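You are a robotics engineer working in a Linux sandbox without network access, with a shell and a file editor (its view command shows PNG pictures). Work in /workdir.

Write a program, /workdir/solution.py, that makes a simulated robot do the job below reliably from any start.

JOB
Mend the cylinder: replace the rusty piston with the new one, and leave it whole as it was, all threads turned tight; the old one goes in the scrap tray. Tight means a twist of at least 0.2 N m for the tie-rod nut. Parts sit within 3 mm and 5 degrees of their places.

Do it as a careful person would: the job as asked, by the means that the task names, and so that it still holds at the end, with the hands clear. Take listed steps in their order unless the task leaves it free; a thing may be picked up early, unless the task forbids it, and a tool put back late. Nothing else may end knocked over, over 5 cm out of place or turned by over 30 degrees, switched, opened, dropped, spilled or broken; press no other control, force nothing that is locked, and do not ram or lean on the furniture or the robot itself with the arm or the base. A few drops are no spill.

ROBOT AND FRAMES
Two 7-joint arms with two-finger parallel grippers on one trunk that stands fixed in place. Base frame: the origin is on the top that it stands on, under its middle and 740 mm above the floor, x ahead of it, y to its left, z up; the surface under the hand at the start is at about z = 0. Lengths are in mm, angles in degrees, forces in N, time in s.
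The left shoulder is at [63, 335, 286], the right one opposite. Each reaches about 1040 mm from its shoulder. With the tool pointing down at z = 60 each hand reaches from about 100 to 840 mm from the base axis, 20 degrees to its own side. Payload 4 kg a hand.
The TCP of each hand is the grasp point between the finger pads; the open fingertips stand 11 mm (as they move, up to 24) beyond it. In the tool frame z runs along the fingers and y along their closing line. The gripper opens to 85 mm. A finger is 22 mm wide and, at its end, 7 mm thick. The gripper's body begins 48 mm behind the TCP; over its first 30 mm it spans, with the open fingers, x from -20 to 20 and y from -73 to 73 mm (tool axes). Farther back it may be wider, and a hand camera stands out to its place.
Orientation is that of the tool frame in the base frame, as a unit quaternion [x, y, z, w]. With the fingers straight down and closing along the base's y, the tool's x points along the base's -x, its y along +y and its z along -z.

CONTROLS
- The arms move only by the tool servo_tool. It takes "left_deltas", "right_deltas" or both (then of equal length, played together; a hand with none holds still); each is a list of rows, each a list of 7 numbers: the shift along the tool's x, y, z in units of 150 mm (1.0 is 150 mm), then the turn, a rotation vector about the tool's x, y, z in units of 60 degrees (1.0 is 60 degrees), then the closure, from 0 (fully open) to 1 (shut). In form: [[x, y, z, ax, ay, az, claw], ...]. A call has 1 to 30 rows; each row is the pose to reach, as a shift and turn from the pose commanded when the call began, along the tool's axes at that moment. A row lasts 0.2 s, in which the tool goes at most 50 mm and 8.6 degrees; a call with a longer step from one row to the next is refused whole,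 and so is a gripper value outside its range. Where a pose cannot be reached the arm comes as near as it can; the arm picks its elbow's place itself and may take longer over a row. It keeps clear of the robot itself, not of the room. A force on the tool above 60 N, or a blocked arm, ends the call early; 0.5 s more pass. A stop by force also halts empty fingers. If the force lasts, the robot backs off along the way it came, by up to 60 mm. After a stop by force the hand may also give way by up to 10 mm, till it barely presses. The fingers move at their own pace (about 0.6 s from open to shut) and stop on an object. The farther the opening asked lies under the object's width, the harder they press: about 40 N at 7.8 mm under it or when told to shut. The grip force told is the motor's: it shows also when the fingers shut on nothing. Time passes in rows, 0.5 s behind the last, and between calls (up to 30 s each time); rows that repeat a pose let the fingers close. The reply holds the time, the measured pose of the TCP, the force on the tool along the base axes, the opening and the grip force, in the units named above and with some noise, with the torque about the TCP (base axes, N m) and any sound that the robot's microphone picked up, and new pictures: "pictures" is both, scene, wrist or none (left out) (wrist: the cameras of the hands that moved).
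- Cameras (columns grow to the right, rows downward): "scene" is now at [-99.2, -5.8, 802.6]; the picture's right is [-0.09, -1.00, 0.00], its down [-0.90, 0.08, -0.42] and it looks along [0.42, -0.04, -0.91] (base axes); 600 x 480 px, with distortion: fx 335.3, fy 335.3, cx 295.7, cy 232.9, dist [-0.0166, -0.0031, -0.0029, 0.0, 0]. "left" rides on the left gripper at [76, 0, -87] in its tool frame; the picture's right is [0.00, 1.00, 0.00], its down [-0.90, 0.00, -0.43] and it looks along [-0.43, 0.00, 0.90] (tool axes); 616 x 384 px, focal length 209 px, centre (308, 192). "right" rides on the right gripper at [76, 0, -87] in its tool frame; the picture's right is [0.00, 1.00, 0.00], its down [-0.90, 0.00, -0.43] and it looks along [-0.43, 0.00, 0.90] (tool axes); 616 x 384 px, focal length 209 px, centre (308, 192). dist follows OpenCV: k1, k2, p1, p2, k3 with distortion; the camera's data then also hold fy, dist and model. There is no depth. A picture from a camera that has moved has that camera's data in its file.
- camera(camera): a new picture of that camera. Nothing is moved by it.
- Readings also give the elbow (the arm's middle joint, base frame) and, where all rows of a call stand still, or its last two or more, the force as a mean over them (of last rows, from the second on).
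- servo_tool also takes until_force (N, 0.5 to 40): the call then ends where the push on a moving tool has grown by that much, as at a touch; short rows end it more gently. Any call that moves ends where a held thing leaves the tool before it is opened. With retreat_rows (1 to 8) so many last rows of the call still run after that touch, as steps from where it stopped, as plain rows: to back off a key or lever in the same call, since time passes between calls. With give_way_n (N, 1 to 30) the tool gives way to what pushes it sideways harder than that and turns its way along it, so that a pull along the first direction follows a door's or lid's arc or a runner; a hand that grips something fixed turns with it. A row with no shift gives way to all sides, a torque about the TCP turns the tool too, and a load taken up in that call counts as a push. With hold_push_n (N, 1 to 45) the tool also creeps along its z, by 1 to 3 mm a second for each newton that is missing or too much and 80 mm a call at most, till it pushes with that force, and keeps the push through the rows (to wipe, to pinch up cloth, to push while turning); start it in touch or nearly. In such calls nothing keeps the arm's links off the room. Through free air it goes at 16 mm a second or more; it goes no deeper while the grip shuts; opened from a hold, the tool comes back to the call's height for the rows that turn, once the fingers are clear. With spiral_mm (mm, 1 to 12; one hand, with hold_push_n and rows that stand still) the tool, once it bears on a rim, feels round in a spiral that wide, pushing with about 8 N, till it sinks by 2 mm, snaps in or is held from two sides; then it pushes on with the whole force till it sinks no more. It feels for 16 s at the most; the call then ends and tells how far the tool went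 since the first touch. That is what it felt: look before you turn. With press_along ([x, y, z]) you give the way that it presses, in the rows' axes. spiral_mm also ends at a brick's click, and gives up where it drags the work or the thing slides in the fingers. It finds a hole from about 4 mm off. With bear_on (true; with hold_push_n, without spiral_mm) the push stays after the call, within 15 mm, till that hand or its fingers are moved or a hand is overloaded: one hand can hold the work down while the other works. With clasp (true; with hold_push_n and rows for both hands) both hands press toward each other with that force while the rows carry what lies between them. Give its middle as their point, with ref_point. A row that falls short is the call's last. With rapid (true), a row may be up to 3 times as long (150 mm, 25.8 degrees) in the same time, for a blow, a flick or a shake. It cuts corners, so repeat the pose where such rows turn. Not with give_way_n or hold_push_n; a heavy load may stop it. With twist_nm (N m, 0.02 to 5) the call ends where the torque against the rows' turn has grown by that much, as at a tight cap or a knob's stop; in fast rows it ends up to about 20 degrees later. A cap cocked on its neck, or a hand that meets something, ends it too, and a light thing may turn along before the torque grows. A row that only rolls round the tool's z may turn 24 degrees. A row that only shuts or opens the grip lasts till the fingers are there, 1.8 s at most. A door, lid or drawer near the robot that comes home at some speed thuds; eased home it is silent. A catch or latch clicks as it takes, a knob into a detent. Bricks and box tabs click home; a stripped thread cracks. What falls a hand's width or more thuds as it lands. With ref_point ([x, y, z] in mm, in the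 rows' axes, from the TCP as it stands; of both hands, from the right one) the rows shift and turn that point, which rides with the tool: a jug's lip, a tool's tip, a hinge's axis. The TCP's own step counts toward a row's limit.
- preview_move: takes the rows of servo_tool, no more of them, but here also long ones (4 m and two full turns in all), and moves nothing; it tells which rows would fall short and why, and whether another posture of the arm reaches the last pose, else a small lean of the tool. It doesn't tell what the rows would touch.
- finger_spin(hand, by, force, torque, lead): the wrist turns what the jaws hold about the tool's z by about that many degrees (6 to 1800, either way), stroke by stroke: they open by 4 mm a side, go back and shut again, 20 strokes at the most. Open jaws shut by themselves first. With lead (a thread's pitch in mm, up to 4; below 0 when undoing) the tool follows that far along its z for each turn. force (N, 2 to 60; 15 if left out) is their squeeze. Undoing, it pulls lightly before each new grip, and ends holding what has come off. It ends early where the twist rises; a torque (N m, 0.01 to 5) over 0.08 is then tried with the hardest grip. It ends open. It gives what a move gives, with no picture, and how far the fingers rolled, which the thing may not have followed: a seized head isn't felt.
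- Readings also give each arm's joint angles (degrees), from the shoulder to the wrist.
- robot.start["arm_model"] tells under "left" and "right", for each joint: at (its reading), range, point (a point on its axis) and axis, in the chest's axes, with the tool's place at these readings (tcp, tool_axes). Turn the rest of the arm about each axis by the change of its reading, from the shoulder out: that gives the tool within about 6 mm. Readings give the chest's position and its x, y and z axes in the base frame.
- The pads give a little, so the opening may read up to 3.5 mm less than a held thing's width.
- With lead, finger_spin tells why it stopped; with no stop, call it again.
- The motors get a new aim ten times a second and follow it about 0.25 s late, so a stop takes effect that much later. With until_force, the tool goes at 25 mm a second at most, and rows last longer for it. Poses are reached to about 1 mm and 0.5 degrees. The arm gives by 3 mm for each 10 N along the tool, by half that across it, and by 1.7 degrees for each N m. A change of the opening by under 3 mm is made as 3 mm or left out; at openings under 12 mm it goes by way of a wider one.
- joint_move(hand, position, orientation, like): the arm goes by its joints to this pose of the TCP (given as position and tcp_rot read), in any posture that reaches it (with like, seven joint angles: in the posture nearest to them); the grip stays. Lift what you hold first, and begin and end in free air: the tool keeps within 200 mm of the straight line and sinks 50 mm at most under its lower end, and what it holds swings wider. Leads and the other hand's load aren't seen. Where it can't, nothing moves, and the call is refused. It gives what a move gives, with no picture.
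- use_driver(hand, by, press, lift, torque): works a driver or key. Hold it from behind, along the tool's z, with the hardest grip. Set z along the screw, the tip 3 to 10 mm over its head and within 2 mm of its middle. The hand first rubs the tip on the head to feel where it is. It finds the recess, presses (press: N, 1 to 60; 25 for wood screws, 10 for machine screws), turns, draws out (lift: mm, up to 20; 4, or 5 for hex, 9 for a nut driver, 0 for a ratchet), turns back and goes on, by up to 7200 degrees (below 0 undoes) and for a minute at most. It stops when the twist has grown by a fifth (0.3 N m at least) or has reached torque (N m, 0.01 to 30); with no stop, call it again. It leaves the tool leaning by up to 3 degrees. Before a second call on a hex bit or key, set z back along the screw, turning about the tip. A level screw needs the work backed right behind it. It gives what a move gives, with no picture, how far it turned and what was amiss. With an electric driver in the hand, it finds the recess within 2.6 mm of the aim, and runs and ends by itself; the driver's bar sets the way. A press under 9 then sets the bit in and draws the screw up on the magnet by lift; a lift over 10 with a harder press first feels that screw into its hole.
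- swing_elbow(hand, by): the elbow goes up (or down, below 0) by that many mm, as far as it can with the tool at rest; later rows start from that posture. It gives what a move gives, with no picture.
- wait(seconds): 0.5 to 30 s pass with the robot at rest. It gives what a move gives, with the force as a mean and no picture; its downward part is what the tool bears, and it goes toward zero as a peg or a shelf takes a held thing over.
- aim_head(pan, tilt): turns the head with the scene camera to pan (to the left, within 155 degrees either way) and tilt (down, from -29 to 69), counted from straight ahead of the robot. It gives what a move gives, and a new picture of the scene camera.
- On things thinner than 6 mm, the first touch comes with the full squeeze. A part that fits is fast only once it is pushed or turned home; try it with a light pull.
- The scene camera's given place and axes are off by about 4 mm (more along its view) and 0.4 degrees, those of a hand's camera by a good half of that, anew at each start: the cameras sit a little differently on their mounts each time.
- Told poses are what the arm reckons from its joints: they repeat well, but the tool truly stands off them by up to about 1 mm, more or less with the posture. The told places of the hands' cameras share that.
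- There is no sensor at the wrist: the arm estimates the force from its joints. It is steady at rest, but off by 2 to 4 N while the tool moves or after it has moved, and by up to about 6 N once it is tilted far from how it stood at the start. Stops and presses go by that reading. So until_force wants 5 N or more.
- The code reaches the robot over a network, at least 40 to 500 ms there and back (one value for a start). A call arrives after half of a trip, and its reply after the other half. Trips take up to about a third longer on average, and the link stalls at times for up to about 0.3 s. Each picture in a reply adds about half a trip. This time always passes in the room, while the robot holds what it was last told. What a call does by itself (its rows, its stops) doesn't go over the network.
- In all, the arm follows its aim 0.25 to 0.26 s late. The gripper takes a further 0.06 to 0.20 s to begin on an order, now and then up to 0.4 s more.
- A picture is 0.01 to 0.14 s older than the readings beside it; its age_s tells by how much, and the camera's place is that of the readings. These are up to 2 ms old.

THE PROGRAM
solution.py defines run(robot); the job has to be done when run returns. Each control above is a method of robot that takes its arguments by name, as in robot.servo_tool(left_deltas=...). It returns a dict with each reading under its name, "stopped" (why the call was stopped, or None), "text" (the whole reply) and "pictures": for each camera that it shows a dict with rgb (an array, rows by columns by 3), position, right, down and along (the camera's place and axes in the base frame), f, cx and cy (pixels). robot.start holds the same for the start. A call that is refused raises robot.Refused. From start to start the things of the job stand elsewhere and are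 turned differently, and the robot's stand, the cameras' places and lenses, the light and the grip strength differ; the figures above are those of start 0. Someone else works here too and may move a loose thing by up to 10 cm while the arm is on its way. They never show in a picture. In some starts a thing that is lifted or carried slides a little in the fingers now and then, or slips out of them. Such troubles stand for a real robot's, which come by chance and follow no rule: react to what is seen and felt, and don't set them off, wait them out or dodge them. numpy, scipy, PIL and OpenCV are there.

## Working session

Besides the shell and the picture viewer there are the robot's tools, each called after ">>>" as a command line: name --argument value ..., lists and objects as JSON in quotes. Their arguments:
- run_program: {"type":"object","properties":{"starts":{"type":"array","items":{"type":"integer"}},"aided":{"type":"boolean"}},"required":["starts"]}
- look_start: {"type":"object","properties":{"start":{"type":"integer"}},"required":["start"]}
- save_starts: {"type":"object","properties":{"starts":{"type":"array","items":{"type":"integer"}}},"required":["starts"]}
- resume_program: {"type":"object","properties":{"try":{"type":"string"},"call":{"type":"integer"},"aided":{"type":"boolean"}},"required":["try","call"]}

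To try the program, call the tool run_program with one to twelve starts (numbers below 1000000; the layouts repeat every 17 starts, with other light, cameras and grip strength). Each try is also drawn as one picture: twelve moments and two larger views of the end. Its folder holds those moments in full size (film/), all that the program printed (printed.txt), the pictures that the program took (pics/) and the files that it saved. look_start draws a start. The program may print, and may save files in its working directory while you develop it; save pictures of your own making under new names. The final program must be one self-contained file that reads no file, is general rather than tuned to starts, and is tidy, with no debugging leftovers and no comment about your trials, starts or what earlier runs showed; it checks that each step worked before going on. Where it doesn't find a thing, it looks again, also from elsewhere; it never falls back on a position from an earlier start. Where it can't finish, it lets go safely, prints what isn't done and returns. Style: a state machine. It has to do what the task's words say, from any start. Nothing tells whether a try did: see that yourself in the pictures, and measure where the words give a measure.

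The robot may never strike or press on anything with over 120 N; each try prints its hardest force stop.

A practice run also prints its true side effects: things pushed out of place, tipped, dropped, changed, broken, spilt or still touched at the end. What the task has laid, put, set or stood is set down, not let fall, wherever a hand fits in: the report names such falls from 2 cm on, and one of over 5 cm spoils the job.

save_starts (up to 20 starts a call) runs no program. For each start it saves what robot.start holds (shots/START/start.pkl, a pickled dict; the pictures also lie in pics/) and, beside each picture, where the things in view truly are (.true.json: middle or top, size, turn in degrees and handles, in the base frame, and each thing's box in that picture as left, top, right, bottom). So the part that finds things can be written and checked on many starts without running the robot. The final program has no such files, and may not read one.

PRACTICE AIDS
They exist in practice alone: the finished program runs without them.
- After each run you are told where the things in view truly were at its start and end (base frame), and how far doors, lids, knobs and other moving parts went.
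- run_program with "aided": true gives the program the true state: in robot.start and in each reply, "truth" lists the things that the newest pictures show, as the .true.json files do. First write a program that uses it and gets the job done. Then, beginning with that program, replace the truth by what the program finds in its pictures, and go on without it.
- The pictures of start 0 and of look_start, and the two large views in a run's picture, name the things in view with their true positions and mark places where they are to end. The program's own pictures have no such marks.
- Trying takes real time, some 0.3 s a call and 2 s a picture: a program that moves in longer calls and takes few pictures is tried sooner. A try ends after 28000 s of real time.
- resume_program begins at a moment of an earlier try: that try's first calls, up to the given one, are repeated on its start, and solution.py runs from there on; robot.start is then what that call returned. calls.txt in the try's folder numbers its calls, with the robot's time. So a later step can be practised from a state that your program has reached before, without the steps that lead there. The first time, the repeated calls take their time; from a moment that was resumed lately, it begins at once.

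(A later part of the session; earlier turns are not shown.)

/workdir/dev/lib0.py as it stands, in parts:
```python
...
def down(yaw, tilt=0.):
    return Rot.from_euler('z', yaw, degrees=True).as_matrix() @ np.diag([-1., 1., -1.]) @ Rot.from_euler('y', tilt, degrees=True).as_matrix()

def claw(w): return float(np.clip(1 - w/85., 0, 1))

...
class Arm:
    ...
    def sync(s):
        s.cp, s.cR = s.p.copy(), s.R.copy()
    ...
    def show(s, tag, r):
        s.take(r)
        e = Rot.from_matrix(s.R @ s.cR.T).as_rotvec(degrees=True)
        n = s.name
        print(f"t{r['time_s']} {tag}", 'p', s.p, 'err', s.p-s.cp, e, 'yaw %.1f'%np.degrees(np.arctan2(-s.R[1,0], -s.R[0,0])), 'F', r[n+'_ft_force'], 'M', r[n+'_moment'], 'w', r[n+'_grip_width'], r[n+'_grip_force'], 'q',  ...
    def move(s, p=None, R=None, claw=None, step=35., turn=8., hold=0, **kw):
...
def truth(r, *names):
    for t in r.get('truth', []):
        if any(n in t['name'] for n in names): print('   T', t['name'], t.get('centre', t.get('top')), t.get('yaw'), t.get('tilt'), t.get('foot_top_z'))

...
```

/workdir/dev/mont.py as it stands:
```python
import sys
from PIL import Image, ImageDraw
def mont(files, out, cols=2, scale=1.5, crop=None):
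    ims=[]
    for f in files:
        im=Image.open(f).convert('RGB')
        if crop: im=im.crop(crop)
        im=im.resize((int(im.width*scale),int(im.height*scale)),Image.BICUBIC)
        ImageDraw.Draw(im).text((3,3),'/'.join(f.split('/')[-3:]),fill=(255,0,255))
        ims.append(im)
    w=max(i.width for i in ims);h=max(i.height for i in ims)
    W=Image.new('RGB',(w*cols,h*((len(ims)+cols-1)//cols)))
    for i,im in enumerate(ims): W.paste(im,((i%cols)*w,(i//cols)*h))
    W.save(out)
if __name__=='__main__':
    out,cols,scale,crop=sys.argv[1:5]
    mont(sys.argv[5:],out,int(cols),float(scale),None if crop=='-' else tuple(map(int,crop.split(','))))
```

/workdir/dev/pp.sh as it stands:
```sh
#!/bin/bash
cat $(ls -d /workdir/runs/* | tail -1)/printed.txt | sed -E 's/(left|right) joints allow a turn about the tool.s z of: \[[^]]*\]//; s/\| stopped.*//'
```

>>> resume_program --try "runs/007_start0" --call 88 --aided true

```text
start 0: the program ran to its end; ended at 476 s after 39 calls; force stops 0; side effects: none; picture: runs/008_start0/film.png
truly, at the start (base frame, mm): new piston middle [184.0, -280.0, 50.0], turned 142.0 degrees; cylinder head middle [247.0, -111.0, 92.0], turned -90.0 degrees; tie-rod nut middle [223.0, -80.0, 108.0], turned -90.0 degrees; tie-rod nut middle [223.0, -142.0, 108.0], turned -90.0 degrees; tie-rod nut middle [285.0, -80.0, 108.0], turned -90.0 degrees; tie-rod nut middle [285.0, -142.0, 108.0], turned -90.0 degrees; rusty piston middle [254.0, -111.0, 80.0], turned -90.0 degrees; scrap tray top [224.0, 152.0, 4.0], turned -62.0 degrees; cylinder leaflet middle [582.0, -111.0, 133.0], turned -93.0 degrees; black solenoid middle [369.0, -371.0, 16.0], turned -93.0 degrees; stock carton middle [599.0,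 206.0, 45.0], turned -91.0 degrees; green solenoid middle [389.0, -491.0, 16.0], turned -99.0 degrees; stock carton middle [599.0, -428.0, 50.0], turned -89.0 degrees; stock carton middle [599.0, -608.0, 65.0], turned -90.0 degrees
truly, at the end (base frame, mm): new piston middle [184.0, -280.0, 50.0], turned 142.0 degrees; cylinder head middle [363.0, 40.0, 18.0], turned -90.0 degrees; tie-rod nut middle [380.0, -100.0, 14.0], turned -5.0 degrees; tie-rod nut middle [380.0, -51.0, 14.0], turned -137.0 degrees; tie-rod nut middle [380.0, -201.0, 14.0], turned -136.0 degrees; tie-rod nut middle [381.0, -151.0, 14.0], turned -138.0 degrees; rusty piston middle [244.0, 142.0, 54.0], turned -90.0 degrees; scrap tray top [224.0, 152.0, 4.0], turned -62.0 degrees; black solenoid middle [369.0, -371.0, 16.0], turned -93.0 degrees; green solenoid middle [389.0, -491.0, 16.0], turned -99.0 degrees; stock carton middle [599.0, -428.0, 50.0], turned -89.0 degrees; cylinder leaflet middle [582.0, -111.0, 133.0], turned -93.0 degrees; stock carton middle [599.0, -608.0, 65.0], turned -90.0 degrees; scrap tray middle [224.0, 152.0, 15.0], turned -62.0 degrees
 changed by as much as was asked; the commanded pose now lies on the row's line, as far along as the tool got
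   T cylinder head [363.0, 40.0, 18.0] -90.0 0 [0.0, 36.0]
   T rusty piston [244.0, 142.0, 54.0] -90.0 0 [4.0, 104.0]
t462.5 move p [244.2 141.8 102.6] err [ 0.1 -0.1  0. ] [0. 0. 0.] yaw 89.8 F [-1.0, 0.2, 0.9] M [0.14, -0.18, 0.33] w 40.0 0.0 q [74.0, 17.7, 35.5, 137.1, -20.9, 29.9, 68.5] None left joints allow a turn about the tool's z of: [230.0, -320.0]
t464.1 move p [244.4 142.8 219.9] err [ 0.4  0.8 -0.1] [-0.08 -0.08  0.16] yaw 90.0 F [-1.6, -0.5, -1.0] M [0.22, -0.25, 0.11] w 40.0 0.1 q [84.3, -1.0, 39.3, 125.1, 0.6, 55.4, 44.7] None left joints allow a turn about the tool's z of: [130.0, -220.0]
t466.9 move p [ 253.6 -111.1  169.8] err [-0.4 -0.1 -0.2] [ 0.16 -0.    0.  ] yaw 89.8 F [-1.2, 1.6, 0.3] M [-0.09, -0.09, 0.2] w 40.0 0.0 q [87.2, 33.2, 33.0, 92.3, -20.1, 60.5, 41.6] None left joints allow a turn about the tool's z of: [200.0, -170.0]
t468.3 move p [ 254.  -110.4  129.6] err [ 0.   0.6 -0.4] [ 0.16 -0.    0.  ] yaw 89.8 F [-1.2, 0.6, 1.3] M [0.0, -0.21, 0.2] w 40.0 0.1 q [85.8, 36.2, 30.8, 95.4, -21.9, 54.5, 43.1] None left joints allow a turn about the tool's z of: [200.0, -160.0]
t469.9 move p [313.9 -50.5 129.8] err [-0.1  0.5 -0.2] [-0.08  0.08  0.08] yaw 89.9 F [-1.7, -1.5, -0.5] M [0.28, -0.18, 0.19] w 40.0 0.0 q [76.9, 33.6, 31.4, 100.4, -21.8, 52.0, 53.9] None left joints allow a turn about the tool's z of: [200.0, -270.0]
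t471.8 move p [ 253.8 -110.7  199.8] err [-0.2  0.3 -0.2] [ 0.08 -0.08  0.08] yaw 89.9 F [-1.2, 0.7, -0.4] M [-0.01, -0.2, 0.26] w 40.0 0.1 q [86.9, 30.7, 32.3, 89.8, -17.5, 64.5, 39.4] None left joints allow a turn about the tool's z of: [200.0, -180.0]
t473.9 move p [ 192.3 -258.7  199.6] err [ 8.3 21.3 -0.4] [ 0.16 -0.    0.08] yaw 89.9 F [-0.5, 0.1, 0.2] M [0.1, -0.18, 0.3] w 40.0 0.0 q [90.9, 46.9, 31.3, 59.4, -22.7, 79.1, 26.3] None left hand out of reach, approached as far as the arm can: row 6 (row 6: the arm would meet the other arm; short by 23.0 mm and 0.0 degrees) | left joints allow a turn about the tool's z of: [0.0, -210.0]
   T new piston [184.0, -280.0, 50.0] 142.0 0 [0.0, 100.0]
t475.3 move p [ 192.6 -258.9  139.7] err [ 8.6 21.1 -0.3] [0.   0.   0.08] yaw 89.9 F [-1.0, -0.4, -0.1] M [0.18, -0.12, 0.24] w 40.0 0.0 q [90.8, 49.7, 29.4, 65.2, -23.4, 70.6, 27.6] None left joints allow a turn about the tool's z of: [0.0, -170.0]
   T new piston [184.0, -280.0, 50.0] 142.0 0 [0.0, 100.0]
```

```bash
cd /workdir; dev/pp.sh | sed 's/ q \[[^]]*\]//' | cut -c1-220; tail -1 $(ls -d /workdir/runs/* | tail -1)/calls.txt
```

```text
t397.4 move p [223.3 -79.6 170.5] err [0.3 0.4 0.5] [0.   0.16 0.16] yaw 90.2 F [0.2, -0.7, 0.5] M [0.18, -0.04, 0.24] w 34.8 0.0 None 
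t399.2 move p [223.7 -79.8 136.2] err [0.7 0.2 0.2] [0.   0.16 0.16] yaw 90.2 F [-1.3, 0.1, 1.2] M [0.03, -0.18, 0.05] w 34.8 0.0 None 
t400.8 move p [223.2 -79.9 136.6] err [0.2 0.1 0.6] [0.   0.16 0.16] yaw 90.2 F [-2.0, 1.1, 1.8] M [-0.12, -0.02, 0.16] w 24.8 31.7 None 
t403.0 move p [223.7 -79.5 170.1] err [0.7 0.5 0.1] [ 0.08 -0.08  0.32] yaw 90.3 F [-1.7, 0.6, -1.3] M [0.1, -0.26, 0.1] w 24.8 38.9 None 
t404.9 move p [380.9 -99.3 169.6] err [ 0.9  0.7 -0.4] [0.15 0.05 0.38] yaw 125.4 F [-1.7, 0.2, 0.0] M [0.15, -0.36, 0.13] w 24.8 39.5 None 
t406.7 move p [379.8 -99.2  44.6] err [-0.2  0.8 -0.4] [0.11 0.2  0.33] yaw 125.3 F [-1.5, -0.8, 0.1] M [0.15, -0.32, 0.23] w 24.8 39.3 None 
t409.2 move p [380.3 -99.7  35.6] err [ 0.3  0.3 10.6] [0.11 0.2  0.33] yaw 125.3 F [-1.0, -0.2, 2.0] M [0.16, -0.23, 0.11] w 24.8 39.3 stopped in row 8 (left hand): the force on the tool changed by as much as was asked;
t410.9 move p [380.3 -99.7  35.6] err [0. 0. 0.] [ 0.1  -0.05 -0.  ] yaw 125.3 F [-0.9, -0.2, 1.7] M [0.16, -0.23, 0.11] w 40.8 0.0 None 
t412.6 move p [379.9 -99.6 170.7] err [-0.1  0.4  0.7] [-0.05 -0.1  -0.  ] yaw 125.3 F [-1.5, 0.1, -0.5] M [0.16, -0.34, 0.15] w 40.8 0.1 None 
t414.7 move p [ 253.2 -110.5  170.2] err [-0.8  0.5  0.2] [-0.08 -0.08 -0.32] yaw 89.7 F [0.2, 0.9, -0.8] M [-0.18, 0.01, 0.17] w 44.9 0.1 None 
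t416.6 move p [ 254.  -110.7  118.9] err [ 0.   0.3 -0.1] [-0.16  0.   -0.16] yaw 89.8 F [-1.4, 0.6, 0.5] M [-0.05, -0.39, 0.1] w 44.9 0.0 None 
t418.7 move p [ 253.9 -110.9  119.2] err [-0.1  0.1  0.2] [-0.16  0.   -0.16] yaw 89.8 F [-1.8, 0.4, 0.4] M [-0.02, -0.4, 0.13] w 32.0 40.0 None 
t421.1 move p [ 253.6 -109.9  127.4] err [-0.4  1.1 -1.6] [-0.16  0.   -0.16] yaw 89.8 F [-0.6, -0.8, -4.0] M [0.03, -0.15, 0.03] w 32.0 39.9 None 
   T cylinder head [247.0, -110.0, 101.0] -90.0 0 [82.0, 119.0]
   T rusty piston [254.0, -111.0, 80.0] -90.0 0 [30.0, 130.0]
t424.7 move p [ 253.4 -109.4  194.9] err [-0.6  1.6 -0.1] [-0.16  0.   -0.16] yaw 89.8 F [-0.2, -0.5, -4.3] M [0.19, -0.06, 0.15] w 32.0 40.3 None 
   T cylinder head [246.0, -110.0, 168.0] -90.0 0 [150.0, 186.0]
   T rusty piston [254.0, -111.0, 80.0] -90.0 0 [30.0, 130.0]
t427.1 move p [370.   40.6 194.9] err [ 0.   0.6 -0.1] [-0.16  0.   -0.16] yaw 89.8 F [-2.0, -0.1, -3.5] M [0.11, -0.24, 0.26] w 32.0 40.1 None 
t428.9 move p [369.8  40.3  54.1] err [-0.2  0.3 -0.9] [-0.16  0.   -0.16] yaw 89.8 F [-1.7, 1.2, -1.8] M [-0.14, -0.32, 0.2] w 32.0 39.3 None 
t431.2 move p [370.   40.1  45.3] err [ 0.   0.1 10.3] [-0.16  0.   -0.16] yaw 89.8 F [-1.2, -0.5, -1.3] M [0.21, -0.35, 0.27] w 32.0 39.9 stopped in row 7 (left hand): the force on the tool changed by as much as was ask
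   T cylinder head [363.0, 40.0, 18.0] -90.0 0 [0.0, 36.0]
   T rusty piston [254.0, -111.0, 80.0] -90.0 0 [30.0, 130.0]
t433.0 move p [370.   40.   45.3] err [ 0.  -0.1  0. ] [0. 0. 0.] yaw 89.8 F [-1.0, -0.5, 2.1] M [0.19, -0.27, 0.31] w 50.4 0.1 None 
t434.3 move p [370.1  39.4 100.5] err [ 0.1 -0.6  0.5] [-0.08 -0.08  0.  ] yaw 89.8 F [-0.1, -0.6, 0.3] M [0.03, -0.04, 0.16] w 50.4 0.0 None 
   T cylinder head [363.0, 40.0, 18.0] -90.0 0 [0.0, 36.0]
   T rusty piston [254.0, -111.0, 80.0] -90.0 0 [30.0, 130.0]
t435.9 move p [370.2  40.4 200.5] err [0.2 0.4 0.5] [-0.08 -0.08  0.  ] yaw 89.8 F [-0.7, -0.9, 0.2] M [0.16, -0.22, 0.12] w 50.4 0.1 None 
t438.1 move p [ 253.7 -111.4  179.4] err [-0.3 -0.4 -0.6] [ 0.24 -0.08  0.08] yaw 89.9 F [-0.2, 0.3, 0.2] M [0.05, -0.12, 0.12] w 35.6 0.1 None 
t440.1 move p [ 253.8 -111.5  127.8] err [-0.2 -0.5 -0.2] [0. 0. 0.] yaw 89.8 F [-1.5, 0.4, 0.9] M [0.1, -0.35, 0.09] w 35.6 0.0 None 
t442.1 move p [ 253.9 -111.5  128.1] err [-0.1 -0.5  0.1] [0. 0. 0.] yaw 89.8 F [-1.0, 0.1, 1.4] M [0.1, -0.25, 0.11] w 16.0 39.7 None 
t444.3 move p [ 254.2 -110.8  138.3] err [0.2 0.2 0.3] [0. 0. 0.] yaw 89.8 F [-1.3, 0.2, -4.4] M [-0.01, -0.23, 0.07] w 16.0 39.7 None 
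t446.6 move p [ 254.1 -110.6  150. ] err [0.1 0.4 0. ] [0. 0. 0.] yaw 89.8 F [-0.3, 0.0, -5.1] M [-0.01, 0.04, 0.07] w 16.0 39.7 None 
t449.0 move p [ 254.1 -111.1  164.8] err [ 0.1 -0.1 -0.2] [0. 0. 0.] yaw 89.8 F [-0.9, 0.2, -4.2] M [0.09, -0.23, 0.2] w 16.0 39.9 None 
t451.5 move p [ 253.8 -111.   179.6] err [-0.2  0.  -0.4] [0. 0. 0.] yaw 89.8 F [-1.2, -0.4, -5.3] M [0.08, -0.23, 0.2] w 16.0 39.6 None 
t453.5 move p [ 253.8 -111.3  219.5] err [-0.2 -0.3 -0.5] [0. 0. 0.] yaw 89.8 F [0.2, -1.0, -4.2] M [0.12, 0.06, 0.15] w 16.0 40.2 None 
   T cylinder head [363.0, 40.0, 18.0] -90.0 0 [0.0, 36.0]
   T rusty piston [254.0, -111.0, 171.0] -90.0 0 [121.0, 222.0]
t456.3 move p [244.6 142.5 220. ] err [0.6 0.5 0. ] [0. 0. 0.] yaw 89.8 F [-1.4, -1.5, -3.2] M [0.12, -0.36, 0.18] w 16.0 39.6 None 
t458.1 move p [244.4 142.3 114.9] err [ 0.4  0.3 -0.1] [-0.    0.    0.16] yaw 90.0 F [-1.5, 0.6, -1.1] M [-0.01, -0.25, 0.08] w 16.0 40.2 None 
t460.9 move p [244.1 141.9 102.6] err [ 0.1 -0.1 12.6] [0. 0. 0.] yaw 89.8 F [-1.6, 0.4, -2.1] M [-0.03, -0.22, 0.21] w 16.0 40.0 stopped in row 9 (left hand): the force on the tool changed by as much as was asked; the c
   T cylinder head [363.0, 40.0, 18.0] -90.0 0 [0.0, 36.0]
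   T rusty piston [244.0, 142.0, 54.0] -90.0 0 [4.0, 104.0]
t462.5 move p [244.2 141.8 102.6] err [ 0.1 -0.1  0. ] [0. 0. 0.] yaw 89.8 F [-1.0, 0.2, 0.9] M [0.14, -0.18, 0.33] w 40.0 0.0 None 
t464.1 move p [244.4 142.8 219.9] err [ 0.4  0.8 -0.1] [-0.08 -0.08  0.16] yaw 90.0 F [-1.6, -0.5, -1.0] M [0.22, -0.25, 0.11] w 40.0 0.1 None 
t466.9 move p [ 253.6 -111.1  169.8] err [-0.4 -0.1 -0.2] [ 0.16 -0.    0.  ] yaw 89.8 F [-1.2, 1.6, 0.3] M [-0.09, -0.09, 0.2] w 40.0 0.0 None 
t468.3 move p [ 254.  -110.4  129.6] err [ 0.   0.6 -0.4] [ 0.16 -0.    0.  ] yaw 89.8 F [-1.2, 0.6, 1.3] M [0.0, -0.21, 0.2] w 40.0 0.1 None 
t469.9 move p [313.9 -50.5 129.8] err [-0.1  0.5 -0.2] [-0.08  0.08  0.08] yaw 89.9 F [-1.7, -1.5, -0.5] M [0.28, -0.18, 0.19] w 40.0 0.0 None 
t471.8 move p [ 253.8 -110.7  199.8] err [-0.2  0.3 -0.2] [ 0.08 -0.08  0.08] yaw 89.9 F [-1.2, 0.7, -0.4] M [-0.01, -0.2, 0.26] w 40.0 0.1 None 
t473.9 move p [ 192.3 -258.7  199.6] err [ 8.3 21.3 -0.4] [ 0.16 -0.    0.08] yaw 89.9 F [-0.5, 0.1, 0.2] M [0.1, -0.18, 0.3] w 40.0 0.0 None left hand out of reach, approached as far as the arm can: row 6 (row 6: the ar
   T new piston [184.0, -280.0, 50.0] 142.0 0 [0.0, 100.0]
t475.3 move p [ 192.6 -258.9  139.7] err [ 8.6 21.1 -0.3] [0.   0.   0.08] yaw 89.9 F [-1.0, -0.4, -0.1] M [0.18, -0.12, 0.24] w 40.0 0.0 None 
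   T new piston [184.0, -280.0, 50.0] 142.0 0 [0.0, 100.0]
127 475.3 s servo_tool
```

```bash
cd /workdir; P=runs/008_start0/pics; ls $P/*left.png | xargs -n1 basename | tr '\n' ' '; F=($(ls $P/*left.png | tail -22)); python3 dev/mont.py /tmp/a.png 3 1.5 108,40,508,340 ${F[@]:1:12};  python3 dev/mont.py /tmp/b.png 3 1.5 108,40,508,340 ${F[@]:13:9}
```

```text
124_left.png 125_left.png 133_left.png 134_left.png 135_left.png 137_left.png 138_left.png 139_left.png 140_left.png 142_left.png 144_left.png 145_left.png 146_left.png 147_left.png 148_left.png 154_left.png 155_left.png 157_left.png 159_left.png 160_left.png 161_left.png 162_left.png 164_left.png 165_left.png 
```

View /tmp/a.png

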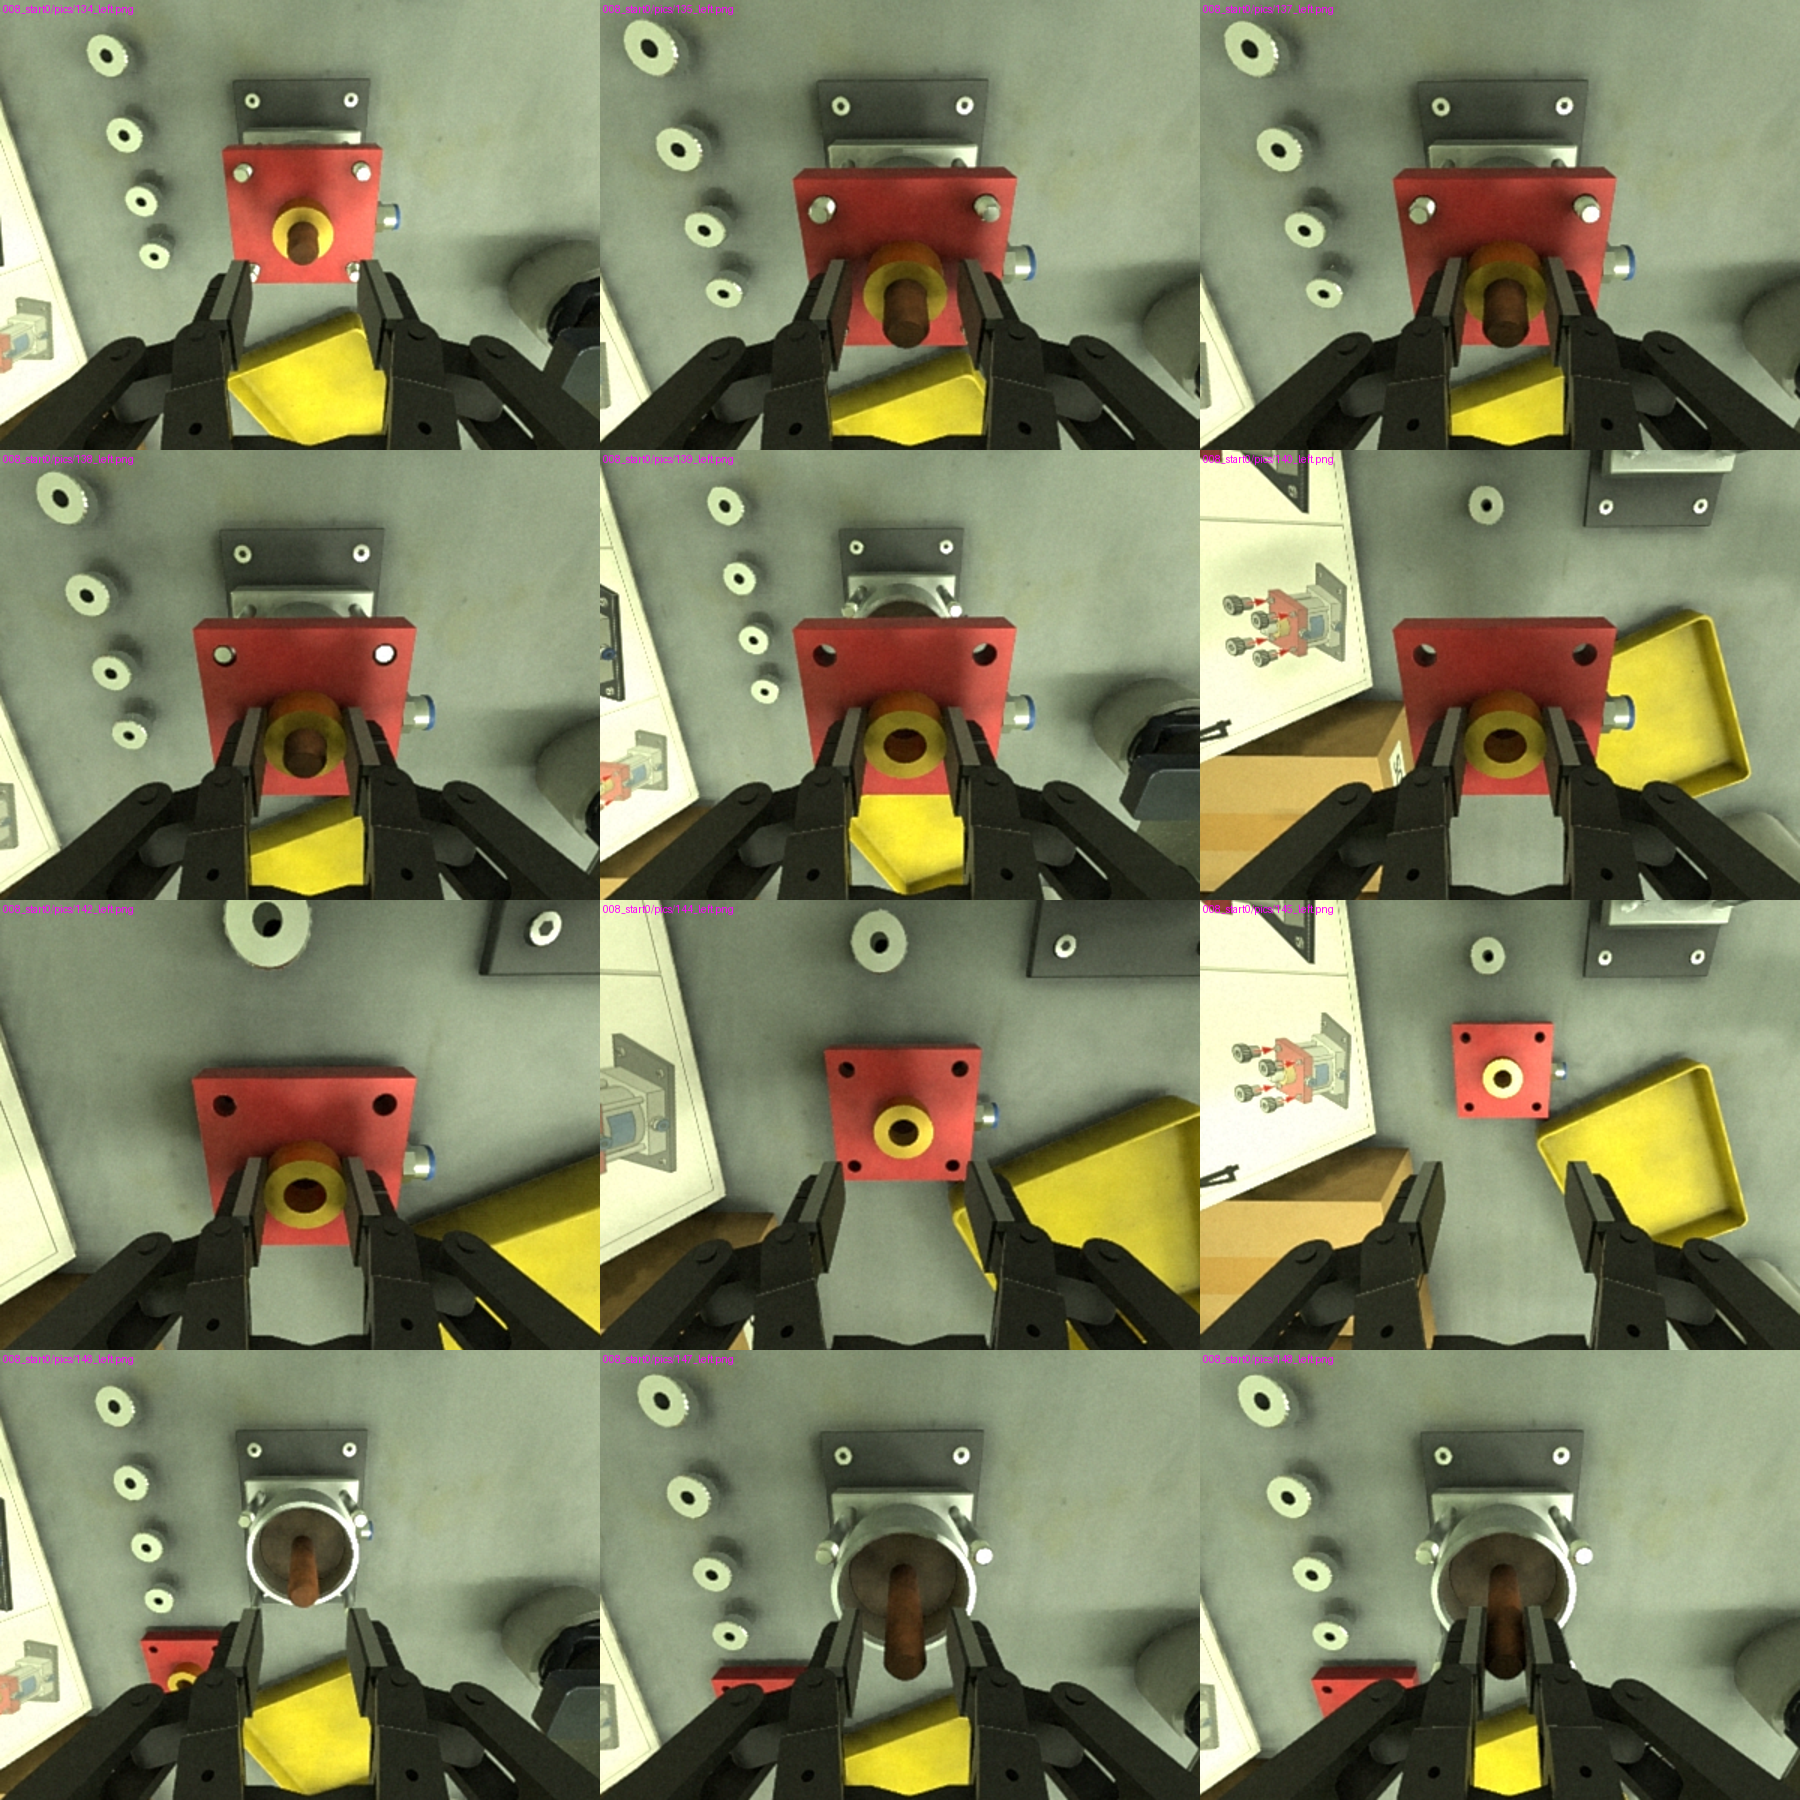

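View /tmp/b.png

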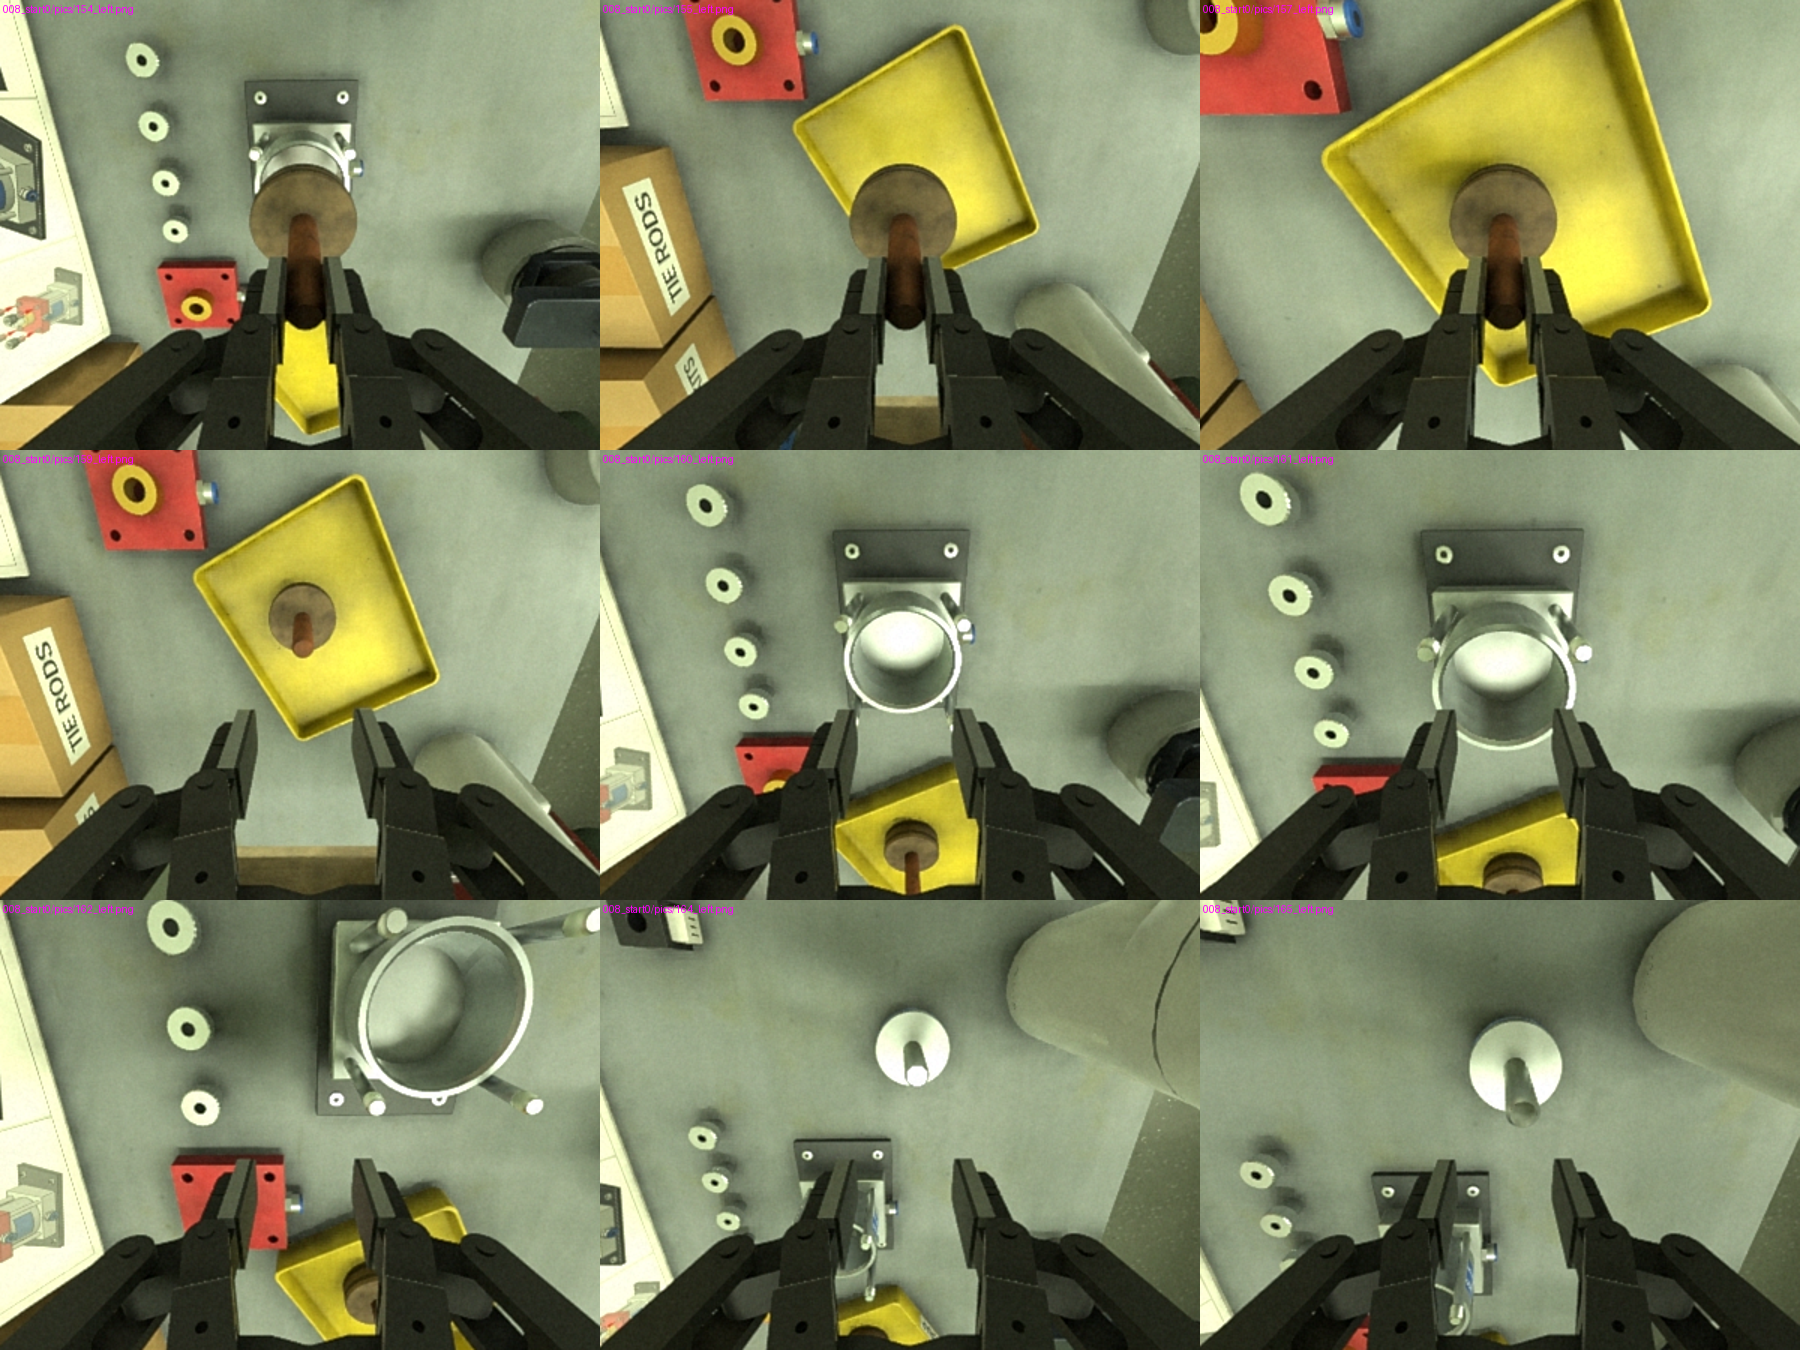

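```bash
cd /workdir; cat dev/lib0.py > solution.py; cat >> solution.py <<'EOF'

def run(robot):
    a = Arm(robot, 'left'); a.claw = claw(40)
    C = np.array([254., -111, 0]); P = np.array([184., -280, 0])
    a.move(P+[40,40,140], down(90))
    a.move(P+[40,40,140], down(190))
    a.move(P+[0,0,140], pictures='wrist')
    a.move(P+[0,0,96], step=15, hold=1, pictures='wrist')
    a.move(claw=1, hold=2)
    a.move(P+[0,0,130], step=10)
    a.move(P+[0,0,215], pictures='wrist'); truth(a.r, 'new')
    a.move(C+[0,0,215], down(120), pictures='wrist'); truth(a.r, 'new')
    for off in ([2.5,0],[0,1.6],[1.0,0],[0,0]):
        a.move(C+[*off,180], hold=1)
        a.move(C+[*off,160], step=2, until_force=6)
        a.move(C+[*off,180])
    a.move(C+[2.5,1,176], hold=1)
    r = robot.servo_tool(left_deltas=[[0,0,0,0,0,0,1]]*5, hold_push_n=10, spiral_mm=5); a.show('spiral', r); a.sync()
    truth(robot.camera(camera='left'), 'new')
    a.move([*a.cp[:2],115], step=3, until_force=12, pictures='wrist'); truth(a.r, 'new')
    a.move(claw=claw(40), hold=1)
    a.move(C+[0,0,200], pictures='wrist'); truth(a.r, 'new')
    H = np.array([370., 40, 0])
    a.move(H+[0,0,200], down(90), claw=claw(46))
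    a.move(H+[0,0,46], hold=1)
    a.move(claw=1, hold=2)
    a.move(H+[0,0,70], step=10)
    a.move(H+[0,0,190]); a.move(C+[0,0,190], pictures='wrist'); truth(a.r, 'new', 'head')
    for off, yaw in (([2.5,0],90),([0,1.6],90),([1.0,0],90),([0,0],92.5),([0,0],91.2),([0,0],90)):
        a.move(C+[*off,182], down(yaw), hold=1)
        a.move(C+[*off,114], step=3, until_force=9)
        a.move(C+[*off,182], step=10)
    a.move(C+[0,0,114], step=3, until_force=9, pictures='wrist'); truth(a.r, 'new', 'head')
    a.move(claw=claw(46), hold=1)
    a.move(C+[0,0,170], pictures='wrist'); truth(a.r, 'new', 'head')
EOF
```

```text
(no output)
```

>>> resume_program --try "runs/008_start0" --call 127 --aided true

```text
start 0: the program ran to its end; ended at 591 s after 53 calls; force stops 0; side effects: none; picture: runs/009_start0/film.png
truly, at the start (base frame, mm): new piston middle [184.0, -280.0, 50.0], turned 142.0 degrees; cylinder head middle [247.0, -111.0, 92.0], turned -90.0 degrees; tie-rod nut middle [223.0, -80.0, 108.0], turned -90.0 degrees; tie-rod nut middle [223.0, -142.0, 108.0], turned -90.0 degrees; tie-rod nut middle [285.0, -80.0, 108.0], turned -90.0 degrees; tie-rod nut middle [285.0, -142.0, 108.0], turned -90.0 degrees; rusty piston middle [254.0, -111.0, 80.0], turned -90.0 degrees; scrap tray top [224.0, 152.0, 4.0], turned -62.0 degrees; cylinder leaflet middle [582.0, -111.0, 133.0], turned -93.0 degrees; black solenoid middle [369.0, -371.0, 16.0], turned -93.0 degrees; stock carton middle [599.0, 206.0, 45.0], turned -91.0 degrees; green solenoid middle [389.0, -491.0, 16.0], turned -99.0 degrees; stock carton middle [599.0, -428.0, 50.0], turned -89.0 degrees; stock carton middle [599.0, -608.0, 65.0], turned -90.0 degrees
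truly, at the end (base frame, mm): new piston middle [296.0, -236.0, 50.0], turned 25.0 degrees; cylinder head middle [247.0, -111.0, 92.0], turned -90.0 degrees; tie-rod nut middle [380.0, -100.0, 14.0], turned -5.0 degrees; tie-rod nut middle [380.0, -51.0, 14.0], turned -137.0 degrees; tie-rod nut middle [380.0, -201.0, 14.0], turned -136.0 degrees; tie-rod nut middle [381.0, -151.0, 14.0], turned -138.0 degrees; rusty piston middle [245.0, 142.0, 54.0], turned -88.0 degrees; scrap tray top [224.0, 152.0, 4.0], turned -62.0 degrees; scrap tray middle [224.0, 152.0, 15.0], turned -62.0 degrees; black solenoid middle [369.0, -371.0, 16.0], turned -93.0 degrees; cylinder leaflet middle [582.0, -111.0, 133.0], turned -93.0 degrees; green solenoid middle [389.0, -491.0, 16.0], turned -99.0 degrees; stock carton middle [599.0, -428.0, 50.0], turned -89.0 degrees; stock carton middle [599.0, -608.0, 65.0], turned -90.0 degrees
0.0 q [84.8, 31.6, 29.2, 91.0, -17.0, 61.8, 37.2] None left joints allow a turn about the tool's z of: [200.0, -190.0]
t574.5 move p [ 254.6 -110.9  182. ] err [0.6 0.1 0. ] [0.   0.16 0.16] yaw 90.2 F [-1.9, -0.1, -5.4] M [0.01, -0.36, 0.03] w 32.0 40.3 q [84.5, 31.6, 28.7, 91.1, -16.7, 61.7, 38.5] None left joints allow a turn about the tool's z of: [200.0, -190.0]
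t579.9 move p [ 253.9 -111.2  122.1] err [-0.1 -0.2  8.1] [0.   0.16 0.16] yaw 90.2 F [-1.9, 0.6, -1.2] M [-0.03, -0.29, 0.23] w 32.0 40.0 q [83.4, 36.4, 27.0, 95.5, -19.8, 52.9, 41.0] stopped in row 23 (left hand): the force on the tool changed by as much as was asked; the commanded pose now lies on the row's line, as far along as the tool got left joints allow a turn about the tool's z of: [200.0, -180.0] | stopped in row 23 (left hand): the force on the tool changed by as much as was asked; the commanded pose now lies on the row's line, as far along as the tool got
t582.0 move p [ 254.2 -111.2  182.2] err [ 0.2 -0.2  0.2] [0. 0. 0.] yaw 90.2 F [-1.2, -0.2, -4.5] M [0.04, -0.14, 0.06] w 32.0 39.9 q [84.1, 31.5, 28.0, 91.1, -16.3, 61.6, 38.1] None left joints allow a turn about the tool's z of: [200.0, -190.0]
t587.4 move p [ 254.4 -111.   122.2] err [0.4 0.  8.2] [0. 0. 0.] yaw 90.2 F [-1.7, -0.8, -2.3] M [0.27, -0.43, 0.08] w 32.0 39.9 q [83.0, 36.3, 26.6, 95.5, -19.4, 52.9, 40.7] stopped in row 23 (left hand): the force on the tool changed by as much as was asked; the commanded pose now lies on the row's line, as far along as the tool got left joints allow a turn about the tool's z of: [200.0, -180.0] | stopped in row 23 (left hand): the force on the tool changed by as much as was asked; the commanded pose now lies on the row's line, as far along as the tool got
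   T new piston [296.0, -236.0, 50.0] 25.0 0 [0.0, 100.0]
   T cylinder head [247.0, -111.0, 92.0] -90.0 0 [74.0, 110.0]
t589.2 move p [ 254.4 -111.2  122.2] err [ 0.  -0.2  0. ] [0. 0. 0.] yaw 90.2 F [-1.3, 0.0, 0.4] M [0.09, -0.31, 0.06] w 46.4 0.1 q [83.0, 36.3, 26.5, 95.5, -19.4, 52.9, 40.7] None left joints allow a turn about the tool's z of: [200.0, -180.0]
t590.5 move p [ 253.7 -110.7  170.4] err [-0.3  0.3  0.4] [-0.16 -0.16  0.  ] yaw 90.2 F [-1.3, -0.3, -1.8] M [0.07, -0.3, 0.0] w 46.4 0.0 q [83.8, 32.2, 27.4, 92.2, -16.6, 59.6, 38.3] None left joints allow a turn about the tool's z of: [200.0, -190.0]
   T new piston [296.0, -236.0, 50.0] 25.0 0 [0.0, 100.0]
   T cylinder head [247.0, -111.0, 92.0] -90.0 0 [74.0, 110.0]
```

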